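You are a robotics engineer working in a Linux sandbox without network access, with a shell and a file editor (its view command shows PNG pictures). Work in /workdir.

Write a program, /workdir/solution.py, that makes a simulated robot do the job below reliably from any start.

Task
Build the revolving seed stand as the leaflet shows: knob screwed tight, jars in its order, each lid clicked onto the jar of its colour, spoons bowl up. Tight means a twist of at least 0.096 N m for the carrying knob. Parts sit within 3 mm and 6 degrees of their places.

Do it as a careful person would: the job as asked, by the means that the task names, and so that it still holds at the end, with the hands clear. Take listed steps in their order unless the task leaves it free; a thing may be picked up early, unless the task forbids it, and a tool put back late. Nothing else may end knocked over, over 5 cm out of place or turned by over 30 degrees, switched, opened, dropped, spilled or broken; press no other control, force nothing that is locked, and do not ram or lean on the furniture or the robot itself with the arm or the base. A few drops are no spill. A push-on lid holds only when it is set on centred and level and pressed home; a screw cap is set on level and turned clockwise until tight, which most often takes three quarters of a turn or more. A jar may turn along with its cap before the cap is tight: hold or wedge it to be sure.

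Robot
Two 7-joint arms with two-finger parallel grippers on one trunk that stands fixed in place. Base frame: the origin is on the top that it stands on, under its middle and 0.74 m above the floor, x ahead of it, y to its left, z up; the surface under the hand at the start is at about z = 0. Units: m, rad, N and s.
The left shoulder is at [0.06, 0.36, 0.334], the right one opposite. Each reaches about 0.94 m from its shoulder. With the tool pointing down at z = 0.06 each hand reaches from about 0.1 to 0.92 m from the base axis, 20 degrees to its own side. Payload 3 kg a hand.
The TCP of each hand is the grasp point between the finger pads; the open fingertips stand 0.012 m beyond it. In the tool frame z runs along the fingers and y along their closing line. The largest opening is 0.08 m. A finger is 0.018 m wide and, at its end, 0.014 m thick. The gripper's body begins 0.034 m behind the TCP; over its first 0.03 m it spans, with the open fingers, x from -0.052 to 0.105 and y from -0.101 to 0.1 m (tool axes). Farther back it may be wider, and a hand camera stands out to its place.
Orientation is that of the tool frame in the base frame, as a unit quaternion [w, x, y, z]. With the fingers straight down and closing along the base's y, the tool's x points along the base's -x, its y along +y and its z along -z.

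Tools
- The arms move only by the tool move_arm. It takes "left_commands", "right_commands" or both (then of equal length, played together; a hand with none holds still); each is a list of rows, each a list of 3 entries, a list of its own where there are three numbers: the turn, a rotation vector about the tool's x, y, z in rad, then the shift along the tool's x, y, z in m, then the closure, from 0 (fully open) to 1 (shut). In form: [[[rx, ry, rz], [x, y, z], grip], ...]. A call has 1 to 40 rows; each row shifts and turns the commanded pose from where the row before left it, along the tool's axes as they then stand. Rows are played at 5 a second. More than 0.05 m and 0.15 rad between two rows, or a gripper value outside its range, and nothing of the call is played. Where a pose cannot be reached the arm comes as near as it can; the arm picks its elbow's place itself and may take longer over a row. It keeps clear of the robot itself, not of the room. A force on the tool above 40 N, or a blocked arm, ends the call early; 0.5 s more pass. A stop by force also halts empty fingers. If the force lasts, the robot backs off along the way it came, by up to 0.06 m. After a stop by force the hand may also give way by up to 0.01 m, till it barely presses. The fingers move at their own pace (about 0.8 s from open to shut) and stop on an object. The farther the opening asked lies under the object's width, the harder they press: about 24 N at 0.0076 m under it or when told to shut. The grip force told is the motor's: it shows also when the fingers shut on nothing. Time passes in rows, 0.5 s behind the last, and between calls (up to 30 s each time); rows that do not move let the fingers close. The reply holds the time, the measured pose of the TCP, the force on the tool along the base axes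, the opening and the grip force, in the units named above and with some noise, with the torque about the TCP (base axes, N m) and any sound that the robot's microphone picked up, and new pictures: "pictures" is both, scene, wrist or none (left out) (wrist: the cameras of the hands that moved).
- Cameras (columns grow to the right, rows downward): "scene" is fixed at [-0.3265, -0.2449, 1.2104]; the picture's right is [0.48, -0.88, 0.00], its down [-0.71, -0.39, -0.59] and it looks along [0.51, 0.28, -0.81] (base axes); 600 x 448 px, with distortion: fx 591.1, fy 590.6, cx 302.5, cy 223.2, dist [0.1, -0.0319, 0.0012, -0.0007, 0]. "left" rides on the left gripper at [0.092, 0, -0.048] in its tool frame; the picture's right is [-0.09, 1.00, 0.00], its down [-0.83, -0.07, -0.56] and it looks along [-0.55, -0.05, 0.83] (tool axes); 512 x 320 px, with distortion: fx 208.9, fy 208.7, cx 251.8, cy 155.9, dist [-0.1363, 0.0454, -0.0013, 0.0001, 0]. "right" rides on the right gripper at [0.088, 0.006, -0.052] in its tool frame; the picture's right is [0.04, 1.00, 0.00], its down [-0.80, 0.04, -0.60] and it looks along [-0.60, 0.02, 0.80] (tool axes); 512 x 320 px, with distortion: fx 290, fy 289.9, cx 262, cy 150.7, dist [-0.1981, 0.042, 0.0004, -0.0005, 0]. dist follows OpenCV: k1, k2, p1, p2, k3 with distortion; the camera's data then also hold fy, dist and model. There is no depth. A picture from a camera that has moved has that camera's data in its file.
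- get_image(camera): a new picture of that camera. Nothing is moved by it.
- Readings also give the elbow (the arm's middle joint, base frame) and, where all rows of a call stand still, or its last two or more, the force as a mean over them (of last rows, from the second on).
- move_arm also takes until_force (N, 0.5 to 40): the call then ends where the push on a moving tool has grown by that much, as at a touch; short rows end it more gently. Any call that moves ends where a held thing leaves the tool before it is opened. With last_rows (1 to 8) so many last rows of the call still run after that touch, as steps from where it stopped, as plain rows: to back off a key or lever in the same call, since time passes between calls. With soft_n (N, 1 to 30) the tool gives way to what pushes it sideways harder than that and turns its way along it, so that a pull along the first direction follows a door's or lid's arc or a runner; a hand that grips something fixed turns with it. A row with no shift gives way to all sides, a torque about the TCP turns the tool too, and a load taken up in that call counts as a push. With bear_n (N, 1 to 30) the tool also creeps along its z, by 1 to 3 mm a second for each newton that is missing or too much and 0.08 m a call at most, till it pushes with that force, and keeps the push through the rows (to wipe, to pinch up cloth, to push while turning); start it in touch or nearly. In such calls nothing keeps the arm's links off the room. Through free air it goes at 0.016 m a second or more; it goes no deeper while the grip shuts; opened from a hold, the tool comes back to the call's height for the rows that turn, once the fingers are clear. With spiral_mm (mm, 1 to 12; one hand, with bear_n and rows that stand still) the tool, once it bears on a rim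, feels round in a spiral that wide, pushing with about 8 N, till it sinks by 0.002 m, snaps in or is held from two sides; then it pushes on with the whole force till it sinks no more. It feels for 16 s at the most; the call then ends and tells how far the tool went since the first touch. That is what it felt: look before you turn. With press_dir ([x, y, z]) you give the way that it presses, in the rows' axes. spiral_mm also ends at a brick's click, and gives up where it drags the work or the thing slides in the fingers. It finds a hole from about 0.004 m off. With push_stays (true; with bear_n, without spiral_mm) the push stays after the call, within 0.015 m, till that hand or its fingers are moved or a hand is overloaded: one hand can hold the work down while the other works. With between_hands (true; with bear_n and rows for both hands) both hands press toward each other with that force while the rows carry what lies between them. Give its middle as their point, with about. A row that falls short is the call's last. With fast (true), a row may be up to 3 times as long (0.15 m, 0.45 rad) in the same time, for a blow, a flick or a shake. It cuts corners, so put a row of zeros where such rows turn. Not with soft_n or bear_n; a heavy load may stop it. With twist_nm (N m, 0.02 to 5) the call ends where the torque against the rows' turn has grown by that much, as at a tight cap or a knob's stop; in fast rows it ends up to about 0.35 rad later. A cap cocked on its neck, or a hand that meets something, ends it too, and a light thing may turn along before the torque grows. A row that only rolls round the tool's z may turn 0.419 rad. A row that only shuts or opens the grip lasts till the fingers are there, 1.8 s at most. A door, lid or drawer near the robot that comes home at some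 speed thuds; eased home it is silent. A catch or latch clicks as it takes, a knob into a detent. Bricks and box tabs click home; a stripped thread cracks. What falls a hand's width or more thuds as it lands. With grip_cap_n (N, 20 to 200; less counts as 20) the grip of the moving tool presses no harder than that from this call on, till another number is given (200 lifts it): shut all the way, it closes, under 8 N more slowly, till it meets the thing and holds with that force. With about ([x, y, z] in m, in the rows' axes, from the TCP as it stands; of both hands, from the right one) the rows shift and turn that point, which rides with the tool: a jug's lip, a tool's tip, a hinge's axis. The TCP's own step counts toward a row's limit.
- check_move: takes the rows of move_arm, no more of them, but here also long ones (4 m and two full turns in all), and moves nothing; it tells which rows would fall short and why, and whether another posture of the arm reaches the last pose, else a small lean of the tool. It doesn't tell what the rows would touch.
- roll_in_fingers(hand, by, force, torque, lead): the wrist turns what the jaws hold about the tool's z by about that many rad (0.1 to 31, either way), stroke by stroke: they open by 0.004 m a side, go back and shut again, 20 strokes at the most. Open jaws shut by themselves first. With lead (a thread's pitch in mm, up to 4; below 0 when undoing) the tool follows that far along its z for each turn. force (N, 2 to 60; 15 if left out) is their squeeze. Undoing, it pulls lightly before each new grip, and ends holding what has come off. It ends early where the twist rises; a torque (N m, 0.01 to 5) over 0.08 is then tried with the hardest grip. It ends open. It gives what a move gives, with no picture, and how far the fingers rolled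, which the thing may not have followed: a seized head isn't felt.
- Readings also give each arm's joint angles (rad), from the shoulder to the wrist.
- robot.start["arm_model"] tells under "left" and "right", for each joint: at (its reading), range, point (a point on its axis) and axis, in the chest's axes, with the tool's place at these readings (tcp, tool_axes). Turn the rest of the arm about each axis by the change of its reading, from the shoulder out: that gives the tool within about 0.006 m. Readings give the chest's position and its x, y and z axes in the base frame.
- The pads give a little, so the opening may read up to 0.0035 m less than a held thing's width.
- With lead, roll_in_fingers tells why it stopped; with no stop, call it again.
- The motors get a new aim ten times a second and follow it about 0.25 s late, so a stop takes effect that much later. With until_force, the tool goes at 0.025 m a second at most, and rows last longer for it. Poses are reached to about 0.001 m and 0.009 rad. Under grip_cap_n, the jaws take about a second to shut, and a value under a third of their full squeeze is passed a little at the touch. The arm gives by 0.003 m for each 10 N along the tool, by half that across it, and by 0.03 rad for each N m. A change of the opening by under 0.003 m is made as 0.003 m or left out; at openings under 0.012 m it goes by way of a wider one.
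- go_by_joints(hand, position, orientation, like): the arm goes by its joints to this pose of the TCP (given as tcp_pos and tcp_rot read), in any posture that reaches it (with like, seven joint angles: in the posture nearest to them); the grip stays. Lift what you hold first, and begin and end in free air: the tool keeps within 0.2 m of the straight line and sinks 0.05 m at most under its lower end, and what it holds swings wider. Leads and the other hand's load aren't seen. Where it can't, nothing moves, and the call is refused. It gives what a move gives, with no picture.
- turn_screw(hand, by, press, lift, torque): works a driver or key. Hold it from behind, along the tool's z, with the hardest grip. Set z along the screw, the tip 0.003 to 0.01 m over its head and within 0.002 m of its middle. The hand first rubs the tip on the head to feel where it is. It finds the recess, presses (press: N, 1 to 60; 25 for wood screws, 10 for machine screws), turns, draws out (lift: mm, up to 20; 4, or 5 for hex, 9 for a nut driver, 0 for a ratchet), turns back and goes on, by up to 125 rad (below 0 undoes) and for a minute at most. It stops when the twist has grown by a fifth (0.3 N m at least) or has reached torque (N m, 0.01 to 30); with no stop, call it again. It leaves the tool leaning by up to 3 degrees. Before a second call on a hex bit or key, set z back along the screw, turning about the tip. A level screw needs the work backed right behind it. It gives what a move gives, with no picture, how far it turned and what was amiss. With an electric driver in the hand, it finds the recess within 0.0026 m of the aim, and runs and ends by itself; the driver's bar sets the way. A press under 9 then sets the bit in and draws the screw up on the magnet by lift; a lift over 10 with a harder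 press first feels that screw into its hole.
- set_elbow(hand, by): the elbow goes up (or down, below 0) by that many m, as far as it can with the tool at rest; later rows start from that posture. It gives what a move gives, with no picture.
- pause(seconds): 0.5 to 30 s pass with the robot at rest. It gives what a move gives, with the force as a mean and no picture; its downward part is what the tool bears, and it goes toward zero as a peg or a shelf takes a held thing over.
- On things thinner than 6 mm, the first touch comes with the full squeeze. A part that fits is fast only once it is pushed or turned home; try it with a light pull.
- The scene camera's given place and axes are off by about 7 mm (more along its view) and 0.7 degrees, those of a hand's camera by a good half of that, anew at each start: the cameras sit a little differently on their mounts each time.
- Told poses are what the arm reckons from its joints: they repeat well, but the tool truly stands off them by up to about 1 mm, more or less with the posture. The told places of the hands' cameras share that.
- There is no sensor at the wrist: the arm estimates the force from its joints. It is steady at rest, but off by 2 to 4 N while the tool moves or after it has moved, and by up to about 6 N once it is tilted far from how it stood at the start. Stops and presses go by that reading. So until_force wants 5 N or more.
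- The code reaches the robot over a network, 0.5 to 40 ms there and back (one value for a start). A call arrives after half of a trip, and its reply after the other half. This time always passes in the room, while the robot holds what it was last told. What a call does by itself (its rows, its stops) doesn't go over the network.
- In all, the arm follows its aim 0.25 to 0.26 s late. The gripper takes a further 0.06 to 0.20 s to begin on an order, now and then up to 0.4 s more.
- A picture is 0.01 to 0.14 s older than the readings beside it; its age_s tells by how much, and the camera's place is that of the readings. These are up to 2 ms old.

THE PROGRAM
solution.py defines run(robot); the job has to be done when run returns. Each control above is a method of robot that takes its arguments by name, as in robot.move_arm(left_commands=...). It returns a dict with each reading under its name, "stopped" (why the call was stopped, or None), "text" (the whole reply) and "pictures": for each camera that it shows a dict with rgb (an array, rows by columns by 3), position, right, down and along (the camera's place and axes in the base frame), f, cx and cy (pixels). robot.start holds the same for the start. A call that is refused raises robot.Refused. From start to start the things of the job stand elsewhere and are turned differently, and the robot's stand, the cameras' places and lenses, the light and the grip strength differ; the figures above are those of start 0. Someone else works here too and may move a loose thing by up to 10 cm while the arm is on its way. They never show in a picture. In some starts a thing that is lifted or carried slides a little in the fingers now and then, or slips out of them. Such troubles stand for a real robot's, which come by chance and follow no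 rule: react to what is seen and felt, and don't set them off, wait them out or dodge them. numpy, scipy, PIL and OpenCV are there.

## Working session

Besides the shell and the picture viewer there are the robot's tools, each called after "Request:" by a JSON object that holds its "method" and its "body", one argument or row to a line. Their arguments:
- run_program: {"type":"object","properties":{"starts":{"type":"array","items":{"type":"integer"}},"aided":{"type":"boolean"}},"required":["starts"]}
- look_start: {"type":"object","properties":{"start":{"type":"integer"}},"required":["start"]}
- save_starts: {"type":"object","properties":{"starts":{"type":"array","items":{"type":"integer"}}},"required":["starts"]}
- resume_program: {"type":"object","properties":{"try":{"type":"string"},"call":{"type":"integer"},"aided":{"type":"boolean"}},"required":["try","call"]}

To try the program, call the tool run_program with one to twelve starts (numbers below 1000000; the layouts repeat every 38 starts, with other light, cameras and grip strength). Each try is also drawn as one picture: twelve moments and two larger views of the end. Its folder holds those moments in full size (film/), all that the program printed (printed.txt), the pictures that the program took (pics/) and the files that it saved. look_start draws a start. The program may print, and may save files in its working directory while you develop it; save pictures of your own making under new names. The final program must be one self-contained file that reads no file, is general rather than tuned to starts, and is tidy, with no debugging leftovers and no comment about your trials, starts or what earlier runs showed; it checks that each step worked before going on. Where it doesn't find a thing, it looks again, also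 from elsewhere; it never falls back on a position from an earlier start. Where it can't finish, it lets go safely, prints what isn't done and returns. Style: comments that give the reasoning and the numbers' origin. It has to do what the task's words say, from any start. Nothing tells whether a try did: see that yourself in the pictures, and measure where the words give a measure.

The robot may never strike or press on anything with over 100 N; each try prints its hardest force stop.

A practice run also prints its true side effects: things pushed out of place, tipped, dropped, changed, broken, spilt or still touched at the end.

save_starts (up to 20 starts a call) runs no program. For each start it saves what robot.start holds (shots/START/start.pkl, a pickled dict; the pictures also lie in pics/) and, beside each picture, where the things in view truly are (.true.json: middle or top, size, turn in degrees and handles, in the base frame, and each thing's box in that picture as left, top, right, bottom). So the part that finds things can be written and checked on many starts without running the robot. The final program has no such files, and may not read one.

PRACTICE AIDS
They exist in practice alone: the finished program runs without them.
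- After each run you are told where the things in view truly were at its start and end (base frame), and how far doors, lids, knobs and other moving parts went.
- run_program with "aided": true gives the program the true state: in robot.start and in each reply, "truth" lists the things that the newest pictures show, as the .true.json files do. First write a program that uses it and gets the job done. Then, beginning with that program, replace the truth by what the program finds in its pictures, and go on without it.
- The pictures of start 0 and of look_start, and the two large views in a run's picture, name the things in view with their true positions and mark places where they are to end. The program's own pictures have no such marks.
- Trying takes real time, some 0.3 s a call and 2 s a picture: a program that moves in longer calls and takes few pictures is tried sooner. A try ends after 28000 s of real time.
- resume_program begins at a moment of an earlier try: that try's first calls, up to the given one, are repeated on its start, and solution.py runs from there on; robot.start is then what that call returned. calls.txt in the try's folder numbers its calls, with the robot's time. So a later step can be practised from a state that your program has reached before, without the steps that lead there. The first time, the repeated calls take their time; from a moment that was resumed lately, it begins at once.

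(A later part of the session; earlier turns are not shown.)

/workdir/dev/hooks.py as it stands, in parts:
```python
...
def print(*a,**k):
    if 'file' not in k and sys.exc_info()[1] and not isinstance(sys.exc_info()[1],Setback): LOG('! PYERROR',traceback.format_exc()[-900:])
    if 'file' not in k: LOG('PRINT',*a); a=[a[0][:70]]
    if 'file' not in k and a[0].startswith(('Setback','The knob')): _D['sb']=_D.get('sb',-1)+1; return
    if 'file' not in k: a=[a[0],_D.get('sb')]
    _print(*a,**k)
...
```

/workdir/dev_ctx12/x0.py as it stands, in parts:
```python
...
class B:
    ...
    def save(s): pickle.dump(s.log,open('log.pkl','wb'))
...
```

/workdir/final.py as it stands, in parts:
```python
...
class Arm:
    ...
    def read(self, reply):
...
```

Request:
{"method": "run_program", "body": {
  "starts": [105,106,107,109,110,112,114,115,117,118,119,121],
  "aided": false
}}

```text
start 105: the program ran to its end; ended at 1736 s after 1888 calls; force stops 0; side effects: none; picture: runs/060_start105/film.png
truly, at the start (base frame, m): iron stand foot middle [0.421, 0.043, 0.045], turned 166.0 degrees; thrust bearing middle [0.136, 0.08, 0.005], turned 108.0 degrees; turning dish middle [0.254, 0.501, 0.009], turned -95.0 degrees; spacer sleeve middle [0.187, -0.297, 0.007], turned -179.0 degrees; jar plate middle [0.401, 0.29, 0.01], turned -5.0 degrees; green seed jar middle [0.385, -0.346, 0.031], turned -148.0 degrees; yellow seed jar middle [0.546, -0.272, 0.031], turned 136.0 degrees; pink seed jar middle [0.295, -0.245, 0.031], turned -21.0 degrees; seed spoon middle [0.471, -0.092, 0.059], turned -88.0 degrees; seed spoon middle [0.47, -0.144, 0.059], turned -116.0 degrees; seed spoon middle [0.475, -0.192, 0.059], turned -88.0 degrees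; carrying knob middle [0.338, -0.084, 0.014], turned -148.0 degrees; green jar lid middle [0.217, 0.314, 0.006], turned 172.0 degrees; yellow jar lid middle [0.369, -0.138, 0.006], turned 151.0 degrees; pink jar lid middle [0.211, 0.147, 0.006], turned 37.0 degrees; leaflet middle [0.647, 0.062, 0.132], turned -84.0 degrees
truly, at the end (base frame, m): turning dish middle [0.42, 0.041, 0.035], turned -24.0 degrees; jar plate middle [0.42, 0.042, 0.069], turned -8.0 degrees; green seed jar middle [0.453, 0.015, 0.061], turned 128.0 degrees; yellow seed jar middle [0.426, 0.084, 0.061], turned -112.0 degrees; pink seed jar middle [0.381, 0.026, 0.061], turned -155.0 degrees; seed spoon middle [0.47, 0.061, 0.081], turned 28.0 degrees; seed spoon middle [0.413, -0.012, 0.081], turned -89.0 degrees; seed spoon middle [0.378, 0.075, 0.081], turned 146.0 degrees; carrying knob middle [0.42, 0.041, 0.109], turned 56.0 degrees; green jar lid middle [0.453, 0.015, 0.09], turned 133.0 degrees; yellow jar lid middle [0.426, 0.084, 0.09], turned -166.0 degrees; pink jar lid middle [0.381, 0.026, 0.09], turned -99.0 degrees
Setback: the hand met something on its way to the bearing.
Setback: no hand can get a close look.
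The knob is tight: it bore 0.23 N m.
The stand is built.

start 106: the program ran to its end; ended at 1717 s after 1959 calls; force stops 0; side effects: none; picture: runs/060_start106/film.png
truly, at the start (base frame, m): iron stand foot middle [0.383, 0.076, 0.036], turned -79.0 degrees; thrust bearing middle [0.337, 0.206, -0.005], turned 17.0 degrees; turning dish middle [0.486, 0.454, -0.001], turned 88.0 degrees; jar plate middle [0.452, 0.242, 0.0], turned -136.0 degrees; green seed jar middle [0.35, -0.072, 0.021], turned 112.0 degrees; yellow seed jar middle [0.276, 0.125, 0.021], turned -155.0 degrees; pink seed jar middle [0.33, -0.236, 0.021], turned 155.0 degrees; seed spoon middle [0.441, -0.068, 0.049], turned -92.0 degrees; seed spoon middle [0.439, -0.118, 0.049], turned -92.0 degrees; seed spoon middle [0.438, -0.168, 0.049], turned -92.0 degrees; carrying knob middle [0.505, 0.119, 0.004], turned -156.0 degrees; green jar lid middle [0.272, 0.044, -0.004], turned -73.0 degrees; yellow jar lid middle [0.237, -0.227, -0.004], turned -79.0 degrees; pink jar lid middle [0.446, -0.235, -0.004], turned 45.0 degrees; spoon block middle [0.438, -0.117, 0.006], turned -92.0 degrees; steel canister lid middle [0.68, -0.422, 0.09], turned 136.0 degrees
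truly, at the end (base frame, m): iron stand foot middle [0.384, 0.076, 0.036], turned -79.0 degrees; turning dish middle [0.384, 0.076, 0.025], turned 21.0 degrees; jar plate middle [0.385, 0.076, 0.059], turned 170.0 degrees; green seed jar middle [0.377, 0.034, 0.051], turned 41.0 degrees; yellow seed jar middle [0.425, 0.091, 0.051], turned 89.0 degrees; pink seed jar middle [0.351, 0.103, 0.051], turned -96.0 degrees; seed spoon middle [0.335, 0.057, 0.071], turned -162.0 degrees; seed spoon middle [0.427, 0.042, 0.071], turned -42.0 degrees; seed spoon middle [0.394, 0.13, 0.071], turned 77.0 degrees; carrying knob middle [0.384, 0.076, 0.099], turned 4.0 degrees; green jar lid middle [0.377, 0.034, 0.08], turned -38.0 degrees; yellow jar lid middle [0.425, 0.091, 0.08], turned -15.0 degrees; pink jar lid middle [0.351, 0.103, 0.08], turned -139.0 degrees
The knob is tight: it bore 0.22 N m.
Setback: the left arm finds no clear way.
The stand is built.

start 107: the program ran to its end; ended at 1735 s after 2281 calls; force stops 0; side effects: none; picture: runs/060_start107/film.png
truly, at the start (base frame, m): iron stand foot middle [0.35, 0.019, 0.042], turned -108.0 degrees; thrust bearing middle [0.495, 0.062, 0.002], turned -171.0 degrees; turning dish middle [0.387, 0.172, 0.006], turned -80.0 degrees; spacer sleeve middle [0.089, -0.17, 0.004], turned 9.0 degrees; jar plate middle [0.344, 0.373, 0.007], turned -93.0 degrees; green seed jar middle [0.374, -0.282, 0.028], turned 66.0 degrees; yellow seed jar middle [0.247, -0.231, 0.028], turned -107.0 degrees; pink seed jar middle [0.368, -0.213, 0.028], turned -20.0 degrees; seed spoon middle [0.459, -0.179, 0.056], turned -80.0 degrees; seed spoon middle [0.467, -0.228, 0.056], turned -80.0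 degrees; seed spoon middle [0.476, -0.278, 0.056], turned -80.0 degrees; carrying knob middle [0.461, -0.098, 0.011], turned -127.0 degrees; green jar lid middle [0.175, 0.054, 0.003], turned 100.0 degrees; yellow jar lid middle [0.354, -0.434, 0.003], turned 120.0 degrees; pink jar lid middle [0.188, -0.351, 0.003], turned 133.0 degrees; leaflet middle [0.634, -0.11, 0.129], turned -90.0 degrees
truly, at the end (base frame, m): turning dish middle [0.348, 0.016, 0.032], turned -51.0 degrees; jar plate middle [0.348, 0.016, 0.066], turned -140.0 degrees; green seed jar middle [0.375, -0.017, 0.058], turned -22.0 degrees; yellow seed jar middle [0.363, 0.056, 0.058], turned -34.0 degrees; pink seed jar middle [0.306, 0.009, 0.058], turned 178.0 degrees; seed spoon middle [0.401, 0.027, 0.078], turned 0.0 degrees; seed spoon middle [0.33, -0.035, 0.078], turned -100.0 degrees; seed spoon middle [0.312, 0.056, 0.078], turned 119.0 degrees; carrying knob middle [0.348, 0.016, 0.106], turned 82.0 degrees; green jar lid middle [0.375, -0.017, 0.087], turned -110.0 degrees; yellow jar lid middle [0.363, 0.056, 0.087], turned -97.0 degrees; pink jar lid middle [0.306, 0.009, 0.087], turned 57.0 degrees
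The knob is tight: it bore 0.21 N m.
Setback: the pink lid isn't where it was.
The stand is built.

start 109: the program ran to its end; ended at 1709 s after 1753 calls; force stops 0; side effects: none; picture: runs/060_start109/film.png
truly, at the start (base frame, m): iron stand foot middle [0.35, 0.075, 0.043], turned -97.0 degrees; thrust bearing middle [0.215, -0.053, 0.003], turned 8.0 degrees; turning dish middle [0.475, 0.449, 0.007], turned 168.0 degrees; spacer sleeve middle [0.23, 0.155, 0.005], turned 96.0 degrees; jar plate middle [0.399, 0.238, 0.008], turned -116.0 degrees; green seed jar middle [0.257, -0.219, 0.029], turned 94.0 degrees; pink seed jar middle [0.459, 0.048, 0.029], turned 119.0 degrees; seed spoon middle [0.395, -0.098, 0.057], turned -90.0 degrees; seed spoon middle [0.395, -0.148, 0.057], turned -90.0 degrees; seed spoon middle [0.392, -0.198, 0.057], turned -123.0 degrees; carrying knob middle [0.171, 0.033, 0.012], turned -14.0 degrees; green jar lid middle [0.304, -0.022, 0.004], turned -3.0 degrees; yellow jar lid middle [0.145, -0.096, 0.004], turned -56.0 degrees; pink jar lid middle [0.3, 0.317, 0.004], turned 31.0 degrees; steel canister lid middle [0.525, -0.491, 0.098], turned 135.0 degrees; leaflet middle [0.615, -0.012, 0.13], turned -100.0 degrees
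truly, at the end (base frame, m): iron stand foot middle [0.312, 0.113, 0.043], turned -99.0 degrees; turning dish middle [0.312, 0.113, 0.033], turned -131.0 degrees; jar plate middle [0.312, 0.113, 0.067], turned -147.0 degrees; green seed jar middle [0.335, 0.078, 0.059], turned 81.0 degrees; yellow seed jar middle [0.331, 0.151, 0.059], turned 159.0 degrees; pink seed jar middle [0.269, 0.112, 0.059], turned -20.0 degrees; seed spoon middle [0.283, 0.159, 0.079], turned -56.0 degrees; seed spoon middle [0.366, 0.116, 0.079], turned -7.0 degrees; seed spoon middle [0.288, 0.064, 0.079], turned -126.0 degrees; carrying knob middle [0.312, 0.113, 0.107], turned 128.0 degrees; green jar lid middle [0.335, 0.078, 0.088], turned 75.0 degrees; yellow jar lid middle [0.331, 0.151, 0.088], turned 74.0 degrees; pink jar lid middle [0.269, 0.112, 0.088], turned -138.0 degrees; steel canister lid middle [0.525, -0.491, 0.098], turned 135.0 degrees; steel canister middle [0.525, -0.491, 0.051], turned 135.0 degrees
Setback: the stand isn't where it was.
The knob is tight: it bore 0.16 N m.
The stand is built.

start 110: the program ran to its end; ended at 1961 s after 2223 calls; force stops 0; side effects: none; picture: runs/060_start110/film.png
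truly, at the start (base frame, m): iron stand foot middle [0.347, 0.037, 0.043], turned 130.0 degrees; thrust bearing middle [0.449, 0.122, 0.002], turned -37.0 degrees; turning dish middle [0.235, 0.384, 0.006], turned -6.0 degrees; spacer sleeve middle [0.167, -0.033, 0.005], turned 57.0 degrees; jar plate middle [0.463, 0.346, 0.007], turned -133.0 degrees; green seed jar middle [0.152, -0.125, 0.028], turned 15.0 degrees; yellow seed jar middle [0.393, -0.318, 0.028], turned 24.0 degrees; pink seed jar middle [0.25, -0.161, 0.028], turned -32.0 degrees; seed spoon middle [0.378, -0.11, 0.056], turned -97.0 degrees; seed spoon middle [0.37, -0.159, 0.056], turned -99.0 degrees; seed spoon middle [0.362, -0.208, 0.056], turned -99.0 degrees; carrying knob middle [0.442, -0.031, 0.011], turned -129.0 degrees; green jar lid middle [0.167, 0.243, 0.003], turned -121.0 degrees; pink jar lid middle [0.194, 0.11, 0.003], turned -17.0 degrees; leaflet middle [0.612, -0.013, 0.13], turned -99.0 degrees; steel canister lid middle [0.543, -0.508, 0.097], turned -173.0 degrees
truly, at the end (base frame, m): turning dish middle [0.348, 0.037, 0.032], turned 85.0 degrees; jar plate middle [0.347, 0.037, 0.066], turned 150.0 degrees; green seed jar middle [0.326, 0.001, 0.058], turned -70.0 degrees; pink seed jar middle [0.326, 0.075, 0.058], turned 69.0 degrees; seed spoon middle [0.373, 0.084, 0.078], turned 45.0 degrees; seed spoon middle [0.375, -0.01, 0.078], turned -76.0 degrees; seed spoon middle [0.295, 0.037, 0.078], turned -75.0 degrees; carrying knob middle [0.347, 0.037, 0.106], turned 142.0 degrees; green jar lid middle [0.326, 0.001, 0.087], turned 143.0 degrees; yellow jar lid middle [0.391, 0.036, 0.087], turned 110.0 degrees; pink jar lid middle [0.326, 0.075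, 0.087], turned -15.0 degrees; steel canister lid middle [0.543, -0.508, 0.097], turned -173.0 degrees; steel canister middle [0.543, -0.508, 0.05], turned -173.0 degrees
Setback: the plate slipped out of the fingers.
The knob is tight: it bore 0.15 N m.
Setback: the spoon 3 slipped out of the fingers.
Setback: the spoon 3 slipped out of the fingers.
The stand is built.

start 112: the program ran to its end; ended at 1613 s after 1593 calls; force stops 0; side effects: none; picture: runs/060_start112/film.png
truly, at the start (base frame, m): iron stand foot middle [0.364, 0.155, 0.038], turned 84.0 degrees; thrust bearing middle [0.26, -0.114, -0.003], turned 155.0 degrees; turning dish middle [0.396, 0.343, 0.001], turned -86.0 degrees; spacer sleeve middle [0.168, -0.013, 0.0], turned -179.0 degrees; jar plate middle [0.26, 0.518, 0.002], turned -108.0 degrees; green seed jar middle [0.499, 0.113, 0.023], turned -136.0 degrees; yellow seed jar middle [0.197, 0.12, 0.023], turned 164.0 degrees; pink seed jar middle [0.226, -0.257, 0.023], turned 108.0 degrees; seed spoon middle [0.52, -0.055, 0.051], turned -107.0 degrees; seed spoon middle [0.506, -0.103, 0.051], turned -107.0 degrees; seed spoon middle [0.492, -0.151, 0.051], turned -107.0 degrees; carrying knob middle [0.517, 0.34, 0.006], turned -21.0 degrees; green jar lid middle [0.406, 0.054, -0.002], turned 119.0 degrees; yellow jar lid middle [0.18, -0.142, -0.002], turned -49.0 degrees; pink jar lid middle [0.206, 0.327, -0.002], turned 53.0 degrees; leaflet middle [0.658, 0.058, 0.125], turned -85.0 degrees
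truly, at the end (base frame, m): turning dish middle [0.364, 0.154, 0.027], turned -36.0 degrees; jar plate middle [0.365, 0.154, 0.061], turned -152.0 degrees; green seed jar middle [0.384, 0.116, 0.053], turned 161.0 degrees; yellow seed jar middle [0.388, 0.189, 0.053], turned -168.0 degrees; pink seed jar middle [0.322, 0.155, 0.053], turned -134.0 degrees; seed spoon middle [0.335, 0.108, 0.073], turned -109.0 degrees; seed spoon middle [0.419, 0.152, 0.073], turned -4.0 degrees; seed spoon middle [0.341, 0.201, 0.073], turned -73.0 degrees; carrying knob middle [0.364, 0.153, 0.101], turned -35.0 degrees; green jar lid middle [0.384, 0.116, 0.082], turned 137.0 degrees; yellow jar lid middle [0.388, 0.189, 0.082], turned 45.0 degrees; pink jar lid middle [0.322, 0.155, 0.082], turned -121.0 degrees
Setback: the plate slipped out of the fingers.
The knob is tight: it bore 0.22 N m.
The stand is built.

start 114: the program ran to its end; ended at 1634 s after 1654 calls; force stops 0; side effects: none; picture: runs/060_start114/film.png
truly, at the start (base frame, m): iron stand foot middle [0.393, 0.181, 0.045], turned -107.0 degrees; thrust bearing middle [0.27, 0.127, 0.005], turned -165.0 degrees; turning dish middle [0.359, 0.54, 0.009], turned -106.0 degrees; spacer sleeve middle [0.209, -0.026, 0.007], turned 53.0 degrees; jar plate middle [0.367, 0.347, 0.01], turned 16.0 degrees; green seed jar middle [0.289, 0.239, 0.031], turned -92.0 degrees; yellow seed jar middle [0.363, -0.169, 0.031], turned -23.0 degrees; pink seed jar middle [0.472, 0.119, 0.031], turned 154.0 degrees; seed spoon middle [0.429, 0.025, 0.059], turned -47.0 degrees; seed spoon middle [0.463, -0.012, 0.059], turned -47.0 degrees; seed spoon middle [0.497, -0.049, 0.059],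 turned -47.0 degrees; carrying knob middle [0.503, 0.304, 0.014], turned -61.0 degrees; green jar lid middle [0.194, 0.07, 0.006], turned 35.0 degrees; yellow jar lid middle [0.193, 0.157, 0.006], turned -147.0 degrees; pink jar lid middle [0.184, -0.126, 0.006], turned 170.0 degrees; steel canister lid middle [0.642, -0.391, 0.1], turned 166.0 degrees
truly, at the end (base frame, m): iron stand foot middle [0.393, 0.181, 0.045], turned -107.0 degrees; turning dish middle [0.394, 0.181, 0.035], turned -69.0 degrees; jar plate middle [0.394, 0.181, 0.069], turned -39.0 degrees; green seed jar middle [0.409, 0.141, 0.061], turned 87.0 degrees; yellow seed jar middle [0.42, 0.214, 0.061], turned 103.0 degrees; pink seed jar middle [0.352, 0.187, 0.061], turned -104.0 degrees; seed spoon middle [0.374, 0.232, 0.081], turned 96.0 degrees; seed spoon middle [0.448, 0.173, 0.081], turned -14.0 degrees; seed spoon middle [0.36, 0.138, 0.081], turned -135.0 degrees; carrying knob middle [0.393, 0.181, 0.109], turned -137.0 degrees; green jar lid middle [0.409, 0.141, 0.09], turned -100.0 degrees; yellow jar lid middle [0.42, 0.214, 0.09], turned -171.0 degrees; pink jar lid middle [0.352, 0.187, 0.09], turned -57.0 degrees
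The knob is tight: it bore 0.14 N m.
Setback: the pink lid isn't where it was.
The stand is built.

start 115: the program ran to its end; ended at 1570 s after 1629 calls; force stops 1, the hardest at 56 N; side effects: none; picture: runs/060_start115/film.png
truly, at the start (base frame, m): iron stand foot middle [0.366, 0.052, 0.041], turned -66.0 degrees; thrust bearing middle [0.438, 0.146, 0.001], turned -23.0 degrees; turning dish middle [0.255, 0.476, 0.005], turned -105.0 degrees; spacer sleeve middle [0.134, -0.054, 0.003], turned 13.0 degrees; jar plate middle [0.331, 0.23, 0.006], turned 78.0 degrees; green seed jar middle [0.234, 0.036, 0.027], turned -53.0 degrees; yellow seed jar middle [0.385, -0.086, 0.027], turned 112.0 degrees; pink seed jar middle [0.378, -0.177, 0.027], turned -161.0 degrees; seed spoon middle [0.518, -0.065, 0.055], turned -93.0 degrees; seed spoon middle [0.515, -0.115, 0.055], turned -93.0 degrees; seed spoon middle [0.512, -0.165, 0.055], turned -74.0 degrees; carrying knob middle [0.479, 0.085, 0.01], turned 5.0 degrees; green jar lid middle [0.189, -0.044, 0.002], turned 100.0 degrees; yellow jar lid middle [0.134, 0.112, 0.002], turned 174.0 degrees; pink jar lid middle [0.453, -0.308, 0.002], turned -105.0 degrees; leaflet middle [0.606, 0.235, 0.128], turned -76.0 degrees
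truly, at the end (base frame, m): turning dish middle [0.363, 0.05, 0.031], turned -82.0 degrees; jar plate middle [0.363, 0.05, 0.065], turned 81.0 degrees; green seed jar middle [0.39, 0.084, 0.057], turned -152.0 degrees; yellow seed jar middle [0.322, 0.058, 0.057], turned -55.0 degrees; pink seed jar middle [0.379, 0.011, 0.057], turned 175.0 degrees; seed spoon middle [0.417, 0.042, 0.077], turned -13.0 degrees; seed spoon middle [0.329, 0.009, 0.077], turned 45.0 degrees; seed spoon middle [0.343, 0.1, 0.077], turned 97.0 degrees; carrying knob middle [0.363, 0.05, 0.105], turned 160.0 degrees; green jar lid middle [0.39, 0.084, 0.086], turned -144.0 degrees; yellow jar lid middle [0.322, 0.058, 0.086], turned -53.0 degrees; pink jar lid middle [0.379, 0.011, 0.086], turned -149.0 degrees
Setback: the hand met something on its way to the dish.
The knob is tight: it bore 0.24 N m.
The stand is built.

start 117: the program ran to its end; ended at 2198 s after 2332 calls; force stops 0; side effects: none; picture: runs/060_start117/film.png
truly, at the start (base frame, m): iron stand foot middle [0.346, 0.223, 0.045], turned -87.0 degrees; thrust bearing middle [0.193, 0.288, 0.004], turned -73.0 degrees; turning dish middle [0.157, 0.512, 0.008], turned -72.0 degrees; spacer sleeve middle [0.447, 0.253, 0.007], turned -106.0 degrees; jar plate middle [0.361, 0.41, 0.009], turned -106.0 degrees; green seed jar middle [0.207, 0.081, 0.03], turned -1.0 degrees; pink seed jar middle [0.307, -0.01, 0.03], turned 6.0 degrees; seed spoon middle [0.501, 0.034, 0.058], turned -61.0 degrees; seed spoon middle [0.494, -0.019, 0.058], turned -88.0 degrees; seed spoon middle [0.486, -0.068, 0.058], turned -89.0 degrees; carrying knob middle [0.473, 0.137, 0.013], turned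 175.0 degrees; yellow jar lid middle [0.229, -0.056, 0.005], turned -34.0 degrees; pink jar lid middle [0.296, -0.187, 0.005], turned -73.0 degrees; spoon block middle [0.492, -0.018, 0.015], turned -100.0 degrees; leaflet middle [0.615, 0.243, 0.132], turned -81.0 degrees; steel canister lid middle [0.726, -0.28, 0.099], turned 144.0 degrees
truly, at the end (base frame, m): iron stand foot middle [0.346, 0.221, 0.045], turned -87.0 degrees; turning dish middle [0.346, 0.221, 0.034], turned -39.0 degrees; jar plate middle [0.346, 0.221, 0.068], turned 145.0 degrees; green seed jar middle [0.321, 0.187, 0.06], turned -32.0 degrees; yellow seed jar middle [0.388, 0.218, 0.06], turned 38.0 degrees; pink seed jar middle [0.328, 0.26, 0.06], turned 154.0 degrees; seed spoon middle [0.292, 0.226, 0.08], turned -11.0 degrees; seed spoon middle [0.37, 0.172, 0.08], turned -71.0 degrees; seed spoon middle [0.377, 0.266, 0.08], turned 61.0 degrees; carrying knob middle [0.346, 0.221, 0.108], turned 63.0 degrees; green jar lid middle [0.321, 0.187, 0.089], turned -164.0 degrees; yellow jar lid middle [0.388, 0.218, 0.089], turned 5.0 degrees; pink jar lid middle [0.328, 0.26, 0.089], turned -20.0 degrees
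Setback: the bearing isn't home.
The knob is tight: it bore 0.15 N m.
Setback: the green jar slipped out of the fingers.
Setback: the green lid slipped out of the fingers.
Setback: the fingers missed the green lid.
Setback: the green lid isn't where it was.
The stand is built.

start 118: the program ran to its end; ended at 1625 s after 1609 calls; force stops 0; side effects: none; picture: runs/060_start118/film.png
truly, at the start (base frame, m): iron stand foot middle [0.272, 0.111, 0.04], turned -68.0 degrees; thrust bearing middle [0.118, 0.112, 0.0], turned -27.0 degrees; turning dish middle [0.234, 0.519, 0.004], turned -56.0 degrees; spacer sleeve middle [0.373, 0.414, 0.002], turned -4.0 degrees; jar plate middle [0.283, 0.325, 0.005], turned 111.0 degrees; green seed jar middle [0.061, -0.093, 0.026], turned 74.0 degrees; yellow seed jar middle [0.317, -0.073, 0.026], turned 38.0 degrees; pink seed jar middle [0.415, -0.207, 0.026], turned 97.0 degrees; seed spoon middle [0.432, -0.002, 0.054], turned -79.0 degrees; seed spoon middle [0.441, -0.051, 0.054], turned -79.0 degrees; seed spoon middle [0.438, -0.109, 0.054], turned -72.0 degrees; carrying knob middle [0.388, 0.066, 0.009], turned 150.0 degrees; green jar lid middle [0.198, -0.076, 0.001], turned 38.0 degrees; yellow jar lid middle [0.273, -0.164, 0.001], turned 148.0 degrees; pink jar lid middle [0.327, -0.008, 0.001], turned 137.0 degrees; leaflet middle [0.586, 0.157, 0.127], turned -87.0 degrees
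truly, at the end (base frame, m): turning dish middle [0.271, 0.11, 0.03], turned -25.0 degrees; jar plate middle [0.27, 0.11, 0.064], turned 153.0 degrees; green seed jar middle [0.313, 0.112, 0.056], turned 107.0 degrees; yellow seed jar middle [0.248, 0.146, 0.056], turned 160.0 degrees; pink seed jar middle [0.251, 0.072, 0.056], turned 40.0 degrees; seed spoon middle [0.295, 0.158, 0.076], turned 57.0 degrees; seed spoon middle [0.216, 0.107, 0.076], turned 177.0 degrees; seed spoon middle [0.3, 0.065, 0.076], turned -73.0 degrees; carrying knob middle [0.271, 0.11, 0.104], turned 30.0 degrees; green jar lid middle [0.313, 0.112, 0.085], turned 86.0 degrees; yellow jar lid middle [0.248, 0.146, 0.085], turned -162.0 degrees; pink jar lid middle [0.251, 0.072, 0.085], turned 134.0 degrees
Setback: the bearing slipped out of the fingers.
The knob is tight: it bore 0.32 N m.
The stand is built.

start 119: the program ran to its end; ended at 2220 s after 2233 calls; force stops 1, the hardest at 42 N; side effects: none; picture: runs/060_start119/film.png
truly, at the start (base frame, m): iron stand foot middle [0.379, 0.085, 0.044], turned -143.0 degrees; thrust bearing middle [0.362, 0.422, 0.004], turned -100.0 degrees; turning dish middle [0.358, 0.289, 0.008], turned 115.0 degrees; spacer sleeve middle [0.237, 0.175, 0.006], turned 1.0 degrees; jar plate middle [0.19, 0.555, 0.009], turned -84.0 degrees; green seed jar middle [0.316, -0.042, 0.03], turned -4.0 degrees; yellow seed jar middle [0.364, -0.151, 0.03], turned -79.0 degrees; pink seed jar middle [0.385, -0.023, 0.03], turned 126.0 degrees; seed spoon middle [0.482, -0.071, 0.057], turned -58.0 degrees; seed spoon middle [0.505, -0.124, 0.058], turned -80.0 degrees; seed spoon middle [0.513, -0.173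, 0.058], turned -80.0 degrees; carrying knob middle [0.5, 0.073, 0.013], turned -7.0 degrees; green jar lid middle [0.159, 0.094, 0.005], turned 175.0 degrees; yellow jar lid middle [0.164, -0.081, 0.005], turned 18.0 degrees; pink jar lid middle [0.259, 0.11, 0.005], turned 16.0 degrees; leaflet middle [0.646, 0.194, 0.131], turned -79.0 degrees
truly, at the end (base frame, m): turning dish middle [0.378, 0.081, 0.034], turned 109.0 degrees; jar plate middle [0.378, 0.082, 0.068], turned -57.0 degrees; green seed jar middle [0.413, 0.106, 0.06], turned 3.0 degrees; yellow seed jar middle [0.339, 0.1, 0.06], turned -151.0 degrees; pink seed jar middle [0.381, 0.039, 0.06], turned 105.0 degrees; seed spoon middle [0.425, 0.057, 0.08], turned -37.0 degrees; seed spoon middle [0.376, 0.135, 0.08], turned 80.0 degrees; seed spoon middle [0.333, 0.053, 0.08], turned -152.0 degrees; carrying knob middle [0.378, 0.081, 0.108], turned 130.0 degrees; green jar lid middle [0.413, 0.106, 0.089], turned 151.0 degrees; yellow jar lid middle [0.339, 0.1, 0.089], turned 136.0 degrees; pink jar lid middle [0.381, 0.039, 0.089], turned -178.0 degrees
The knob is tight: it bore 0.32 N m.
Setback: the yellow jar slipped out of the fingers.
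Setback: the yellow jar slipped out of the fingers.
Setback: the left arm stopped in row 2 (left hand): the arm was blocked (hand on something outside).
Setback: the yellow jar slipped out of the fingers.
The stand is built.

start 121: the program ran to its end; ended at 1652 s after 1797 calls; force stops 1, the hardest at 40 N; side effects: none; picture: runs/060_start121/film.png
truly, at the start (base frame, m): iron stand foot middle [0.322, 0.034, 0.043], turned -99.0 degrees; thrust bearing middle [0.14, 0.03, 0.003], turned 45.0 degrees; turning dish middle [0.508, 0.264, 0.007], turned 89.0 degrees; spacer sleeve middle [0.174, 0.128, 0.005], turned 70.0 degrees; jar plate middle [0.247, 0.461, 0.008], turned 7.0 degrees; green seed jar middle [0.287, 0.134, 0.029], turned -166.0 degrees; yellow seed jar middle [0.055, -0.139, 0.029], turned 157.0 degrees; pink seed jar middle [0.323, -0.222, 0.029], turned -177.0 degrees; seed spoon middle [0.489, -0.08, 0.057], turned -107.0 degrees; seed spoon middle [0.474, -0.128, 0.057], turned -107.0 degrees; seed spoon middle [0.46, -0.176, 0.057], turned -107.0 degrees; carrying knob middle [0.468, 0.136, 0.012], turned -46.0 degrees; green jar lid middle [0.225, -0.128, 0.004], turned -120.0 degrees; yellow jar lid middle [0.225, -0.224, 0.004], turned -23.0 degrees; pink jar lid middle [0.49, 0.041, 0.004], turned 12.0 degrees; steel canister lid middle [0.562, -0.482, 0.098], turned 140.0 degrees
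truly, at the end (base frame, m): turning dish middle [0.323, 0.035, 0.033], turned -135.0 degrees; jar plate middle [0.323, 0.035, 0.067], turned -23.0 degrees; green seed jar middle [0.348, 0.001, 0.059], turned 14.0 degrees; pink seed jar middle [0.281, 0.03, 0.059], turned 79.0 degrees; seed spoon middle [0.29, 0.078, 0.079], turned 124.0 degrees; seed spoon middle [0.377, 0.043, 0.079], turned 3.0 degrees; seed spoon middle [0.303, -0.015, 0.079], turned -117.0 degrees; carrying knob middle [0.323, 0.035, 0.107], turned 156.0 degrees; green jar lid middle [0.348, 0.001, 0.088], turned -113.0 degrees; yellow jar lid middle [0.339, 0.074, 0.088], turned 127.0 degrees; pink jar lid middle [0.281, 0.03, 0.088], turned 71.0 degrees; steel canister lid middle [0.562, -0.482, 0.098], turned 140.0 degrees
Setback: the knob isn't where it was.
The knob is tight: it bore 0.24 N m.
The stand is built.
```

```bash
cd /workdir && cmp solution.py final.py && echo same && wc -l solution.py && python -c "import ast;ast.parse(open('solution.py').read());print('ok')" && ls runs | grep 060 && ls runs/060_start110 runs/060_start121
```

```text
same
2155 solution.py
ok
060_start105
060_start106
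060_start107
060_start109
060_start110
060_start112
060_start114
060_start115
060_start117
060_start118
060_start119
060_start121
runs/060_start110:
calls.txt
film
film.png
pics
printed.txt
solution.py

runs/060_start121:
calls.txt
film
film.png
pics
printed.txt
solution.py
```

View /workdir/runs/060_start110/film.png

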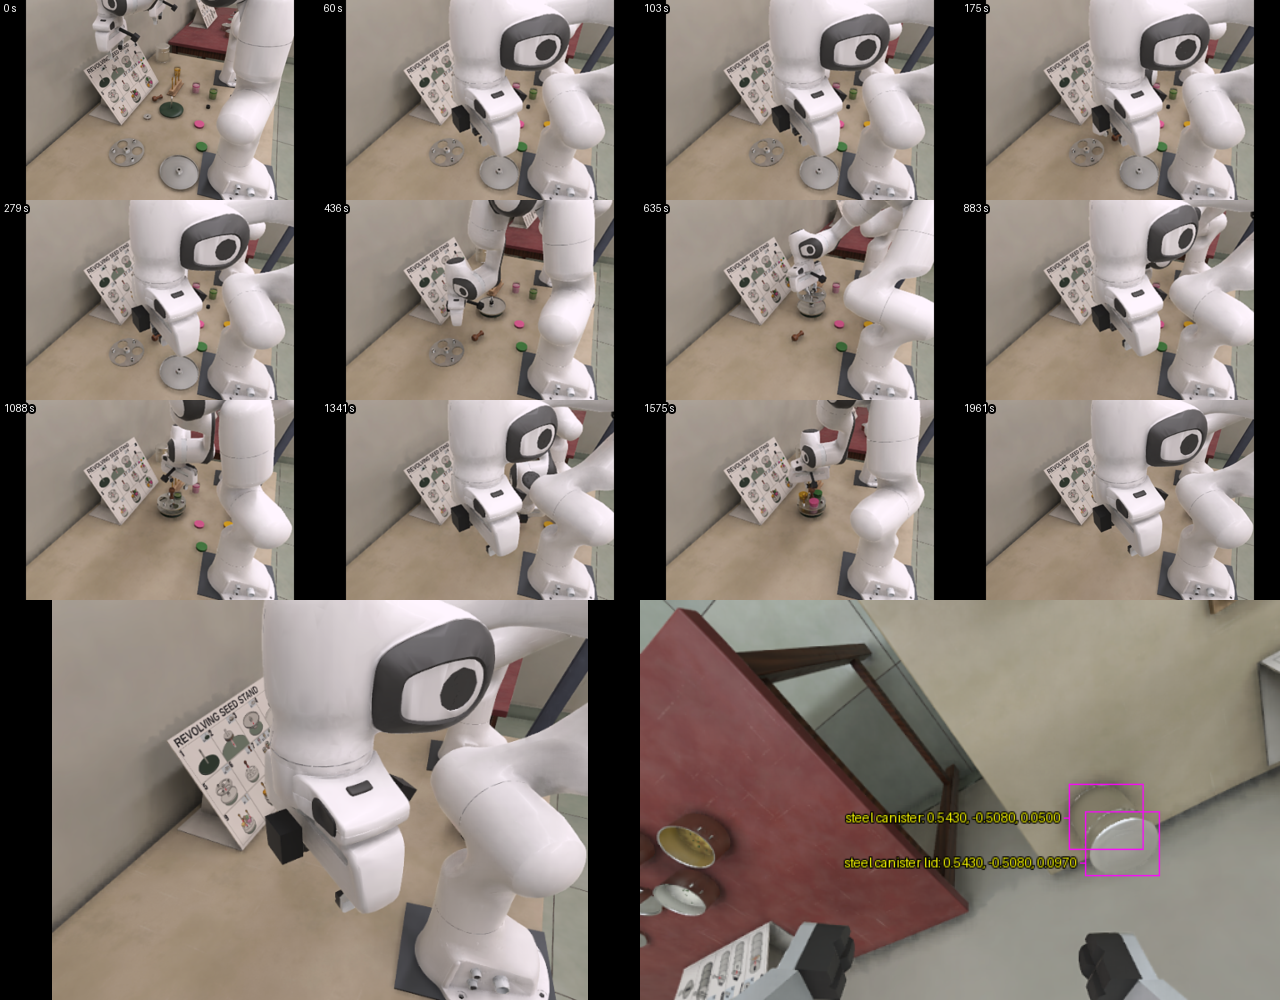

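View /workdir/runs/060_start121/film.png

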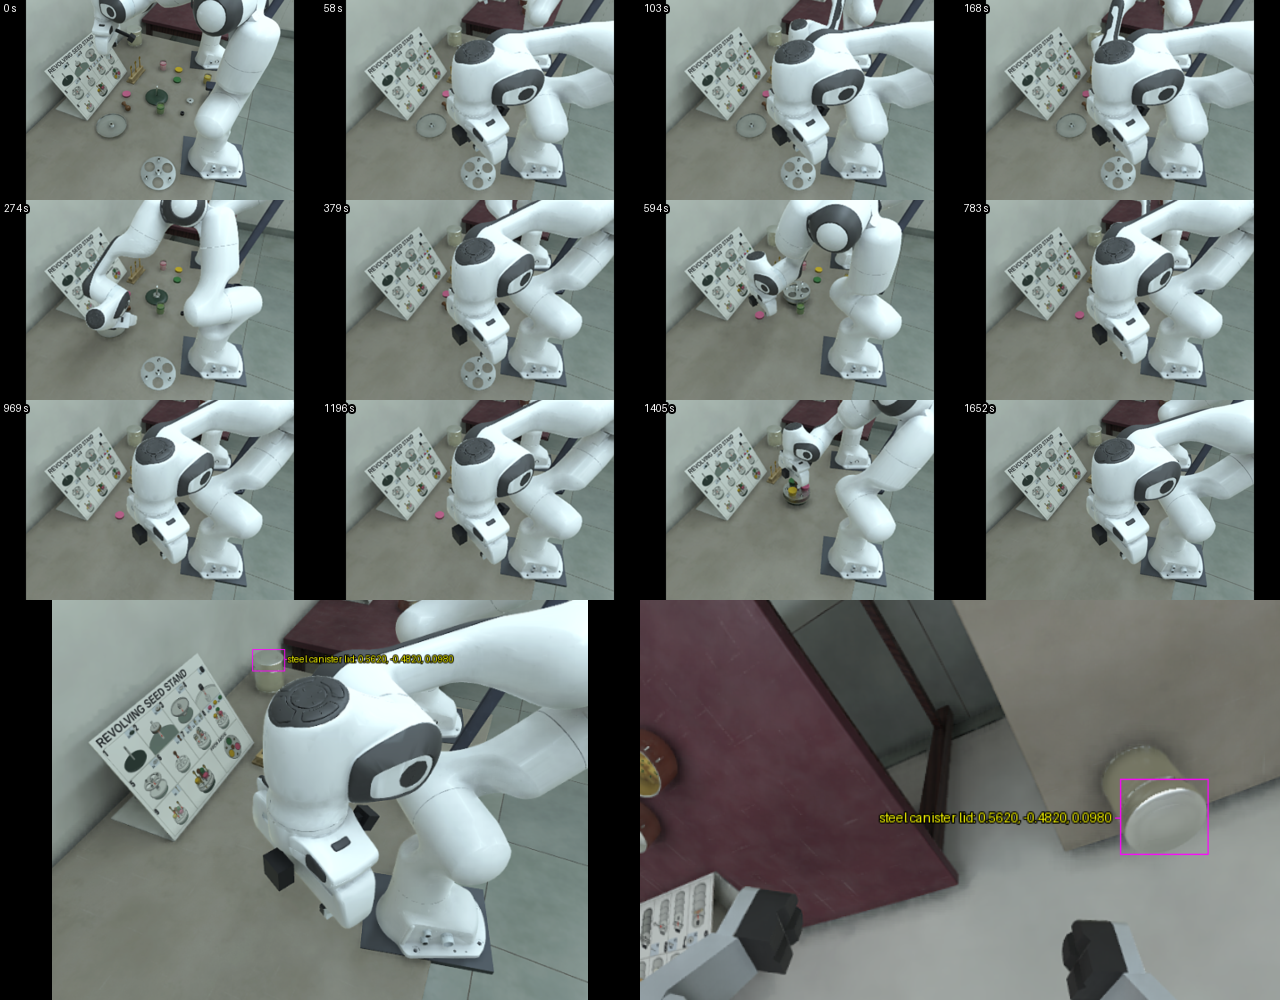

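```bash
cd /workdir && for s in 110 121; do echo == $s; tail -n 12 runs/060_start$s/printed.txt; ls runs/060_start$s/pics | grep -v json | tail -n 8; done
python - <<'E'
import glob
from PIL import Image
for s in (110,121):
    fs=sorted([f for f in glob.glob(f'runs/060_start{s}/pics/*') if not f.endswith('.json')])[-6:]
    W=Image.new('RGB',(768*2,480*3))
    for i,f in enumerate(fs):
        W.paste(Image.open(f).convert('RGB').resize((768,480),Image.LANCZOS),((i%2)*768,(i//2)*480))
    W.save(f'/tmp/last_{s}.png')
E
```

```text
== 110
Setback: the plate slipped out of the fingers.
The knob is tight: it bore 0.15 N m.
Setback: the spoon 3 slipped out of the fingers.
Setback: the spoon 3 slipped out of the fingers.
The stand is built.
782_right.png
841_right.png
844_right.png
853_right.png
856_right.png
861_right.png
991_right.png
994_right.png
== 121
Setback: the knob isn't where it was.
The knob is tight: it bore 0.24 N m.
The stand is built.
769_right.png
826_right.png
829_right.png
839_right.png
842_right.png
847_right.png
958_right.png
961_right.png
```

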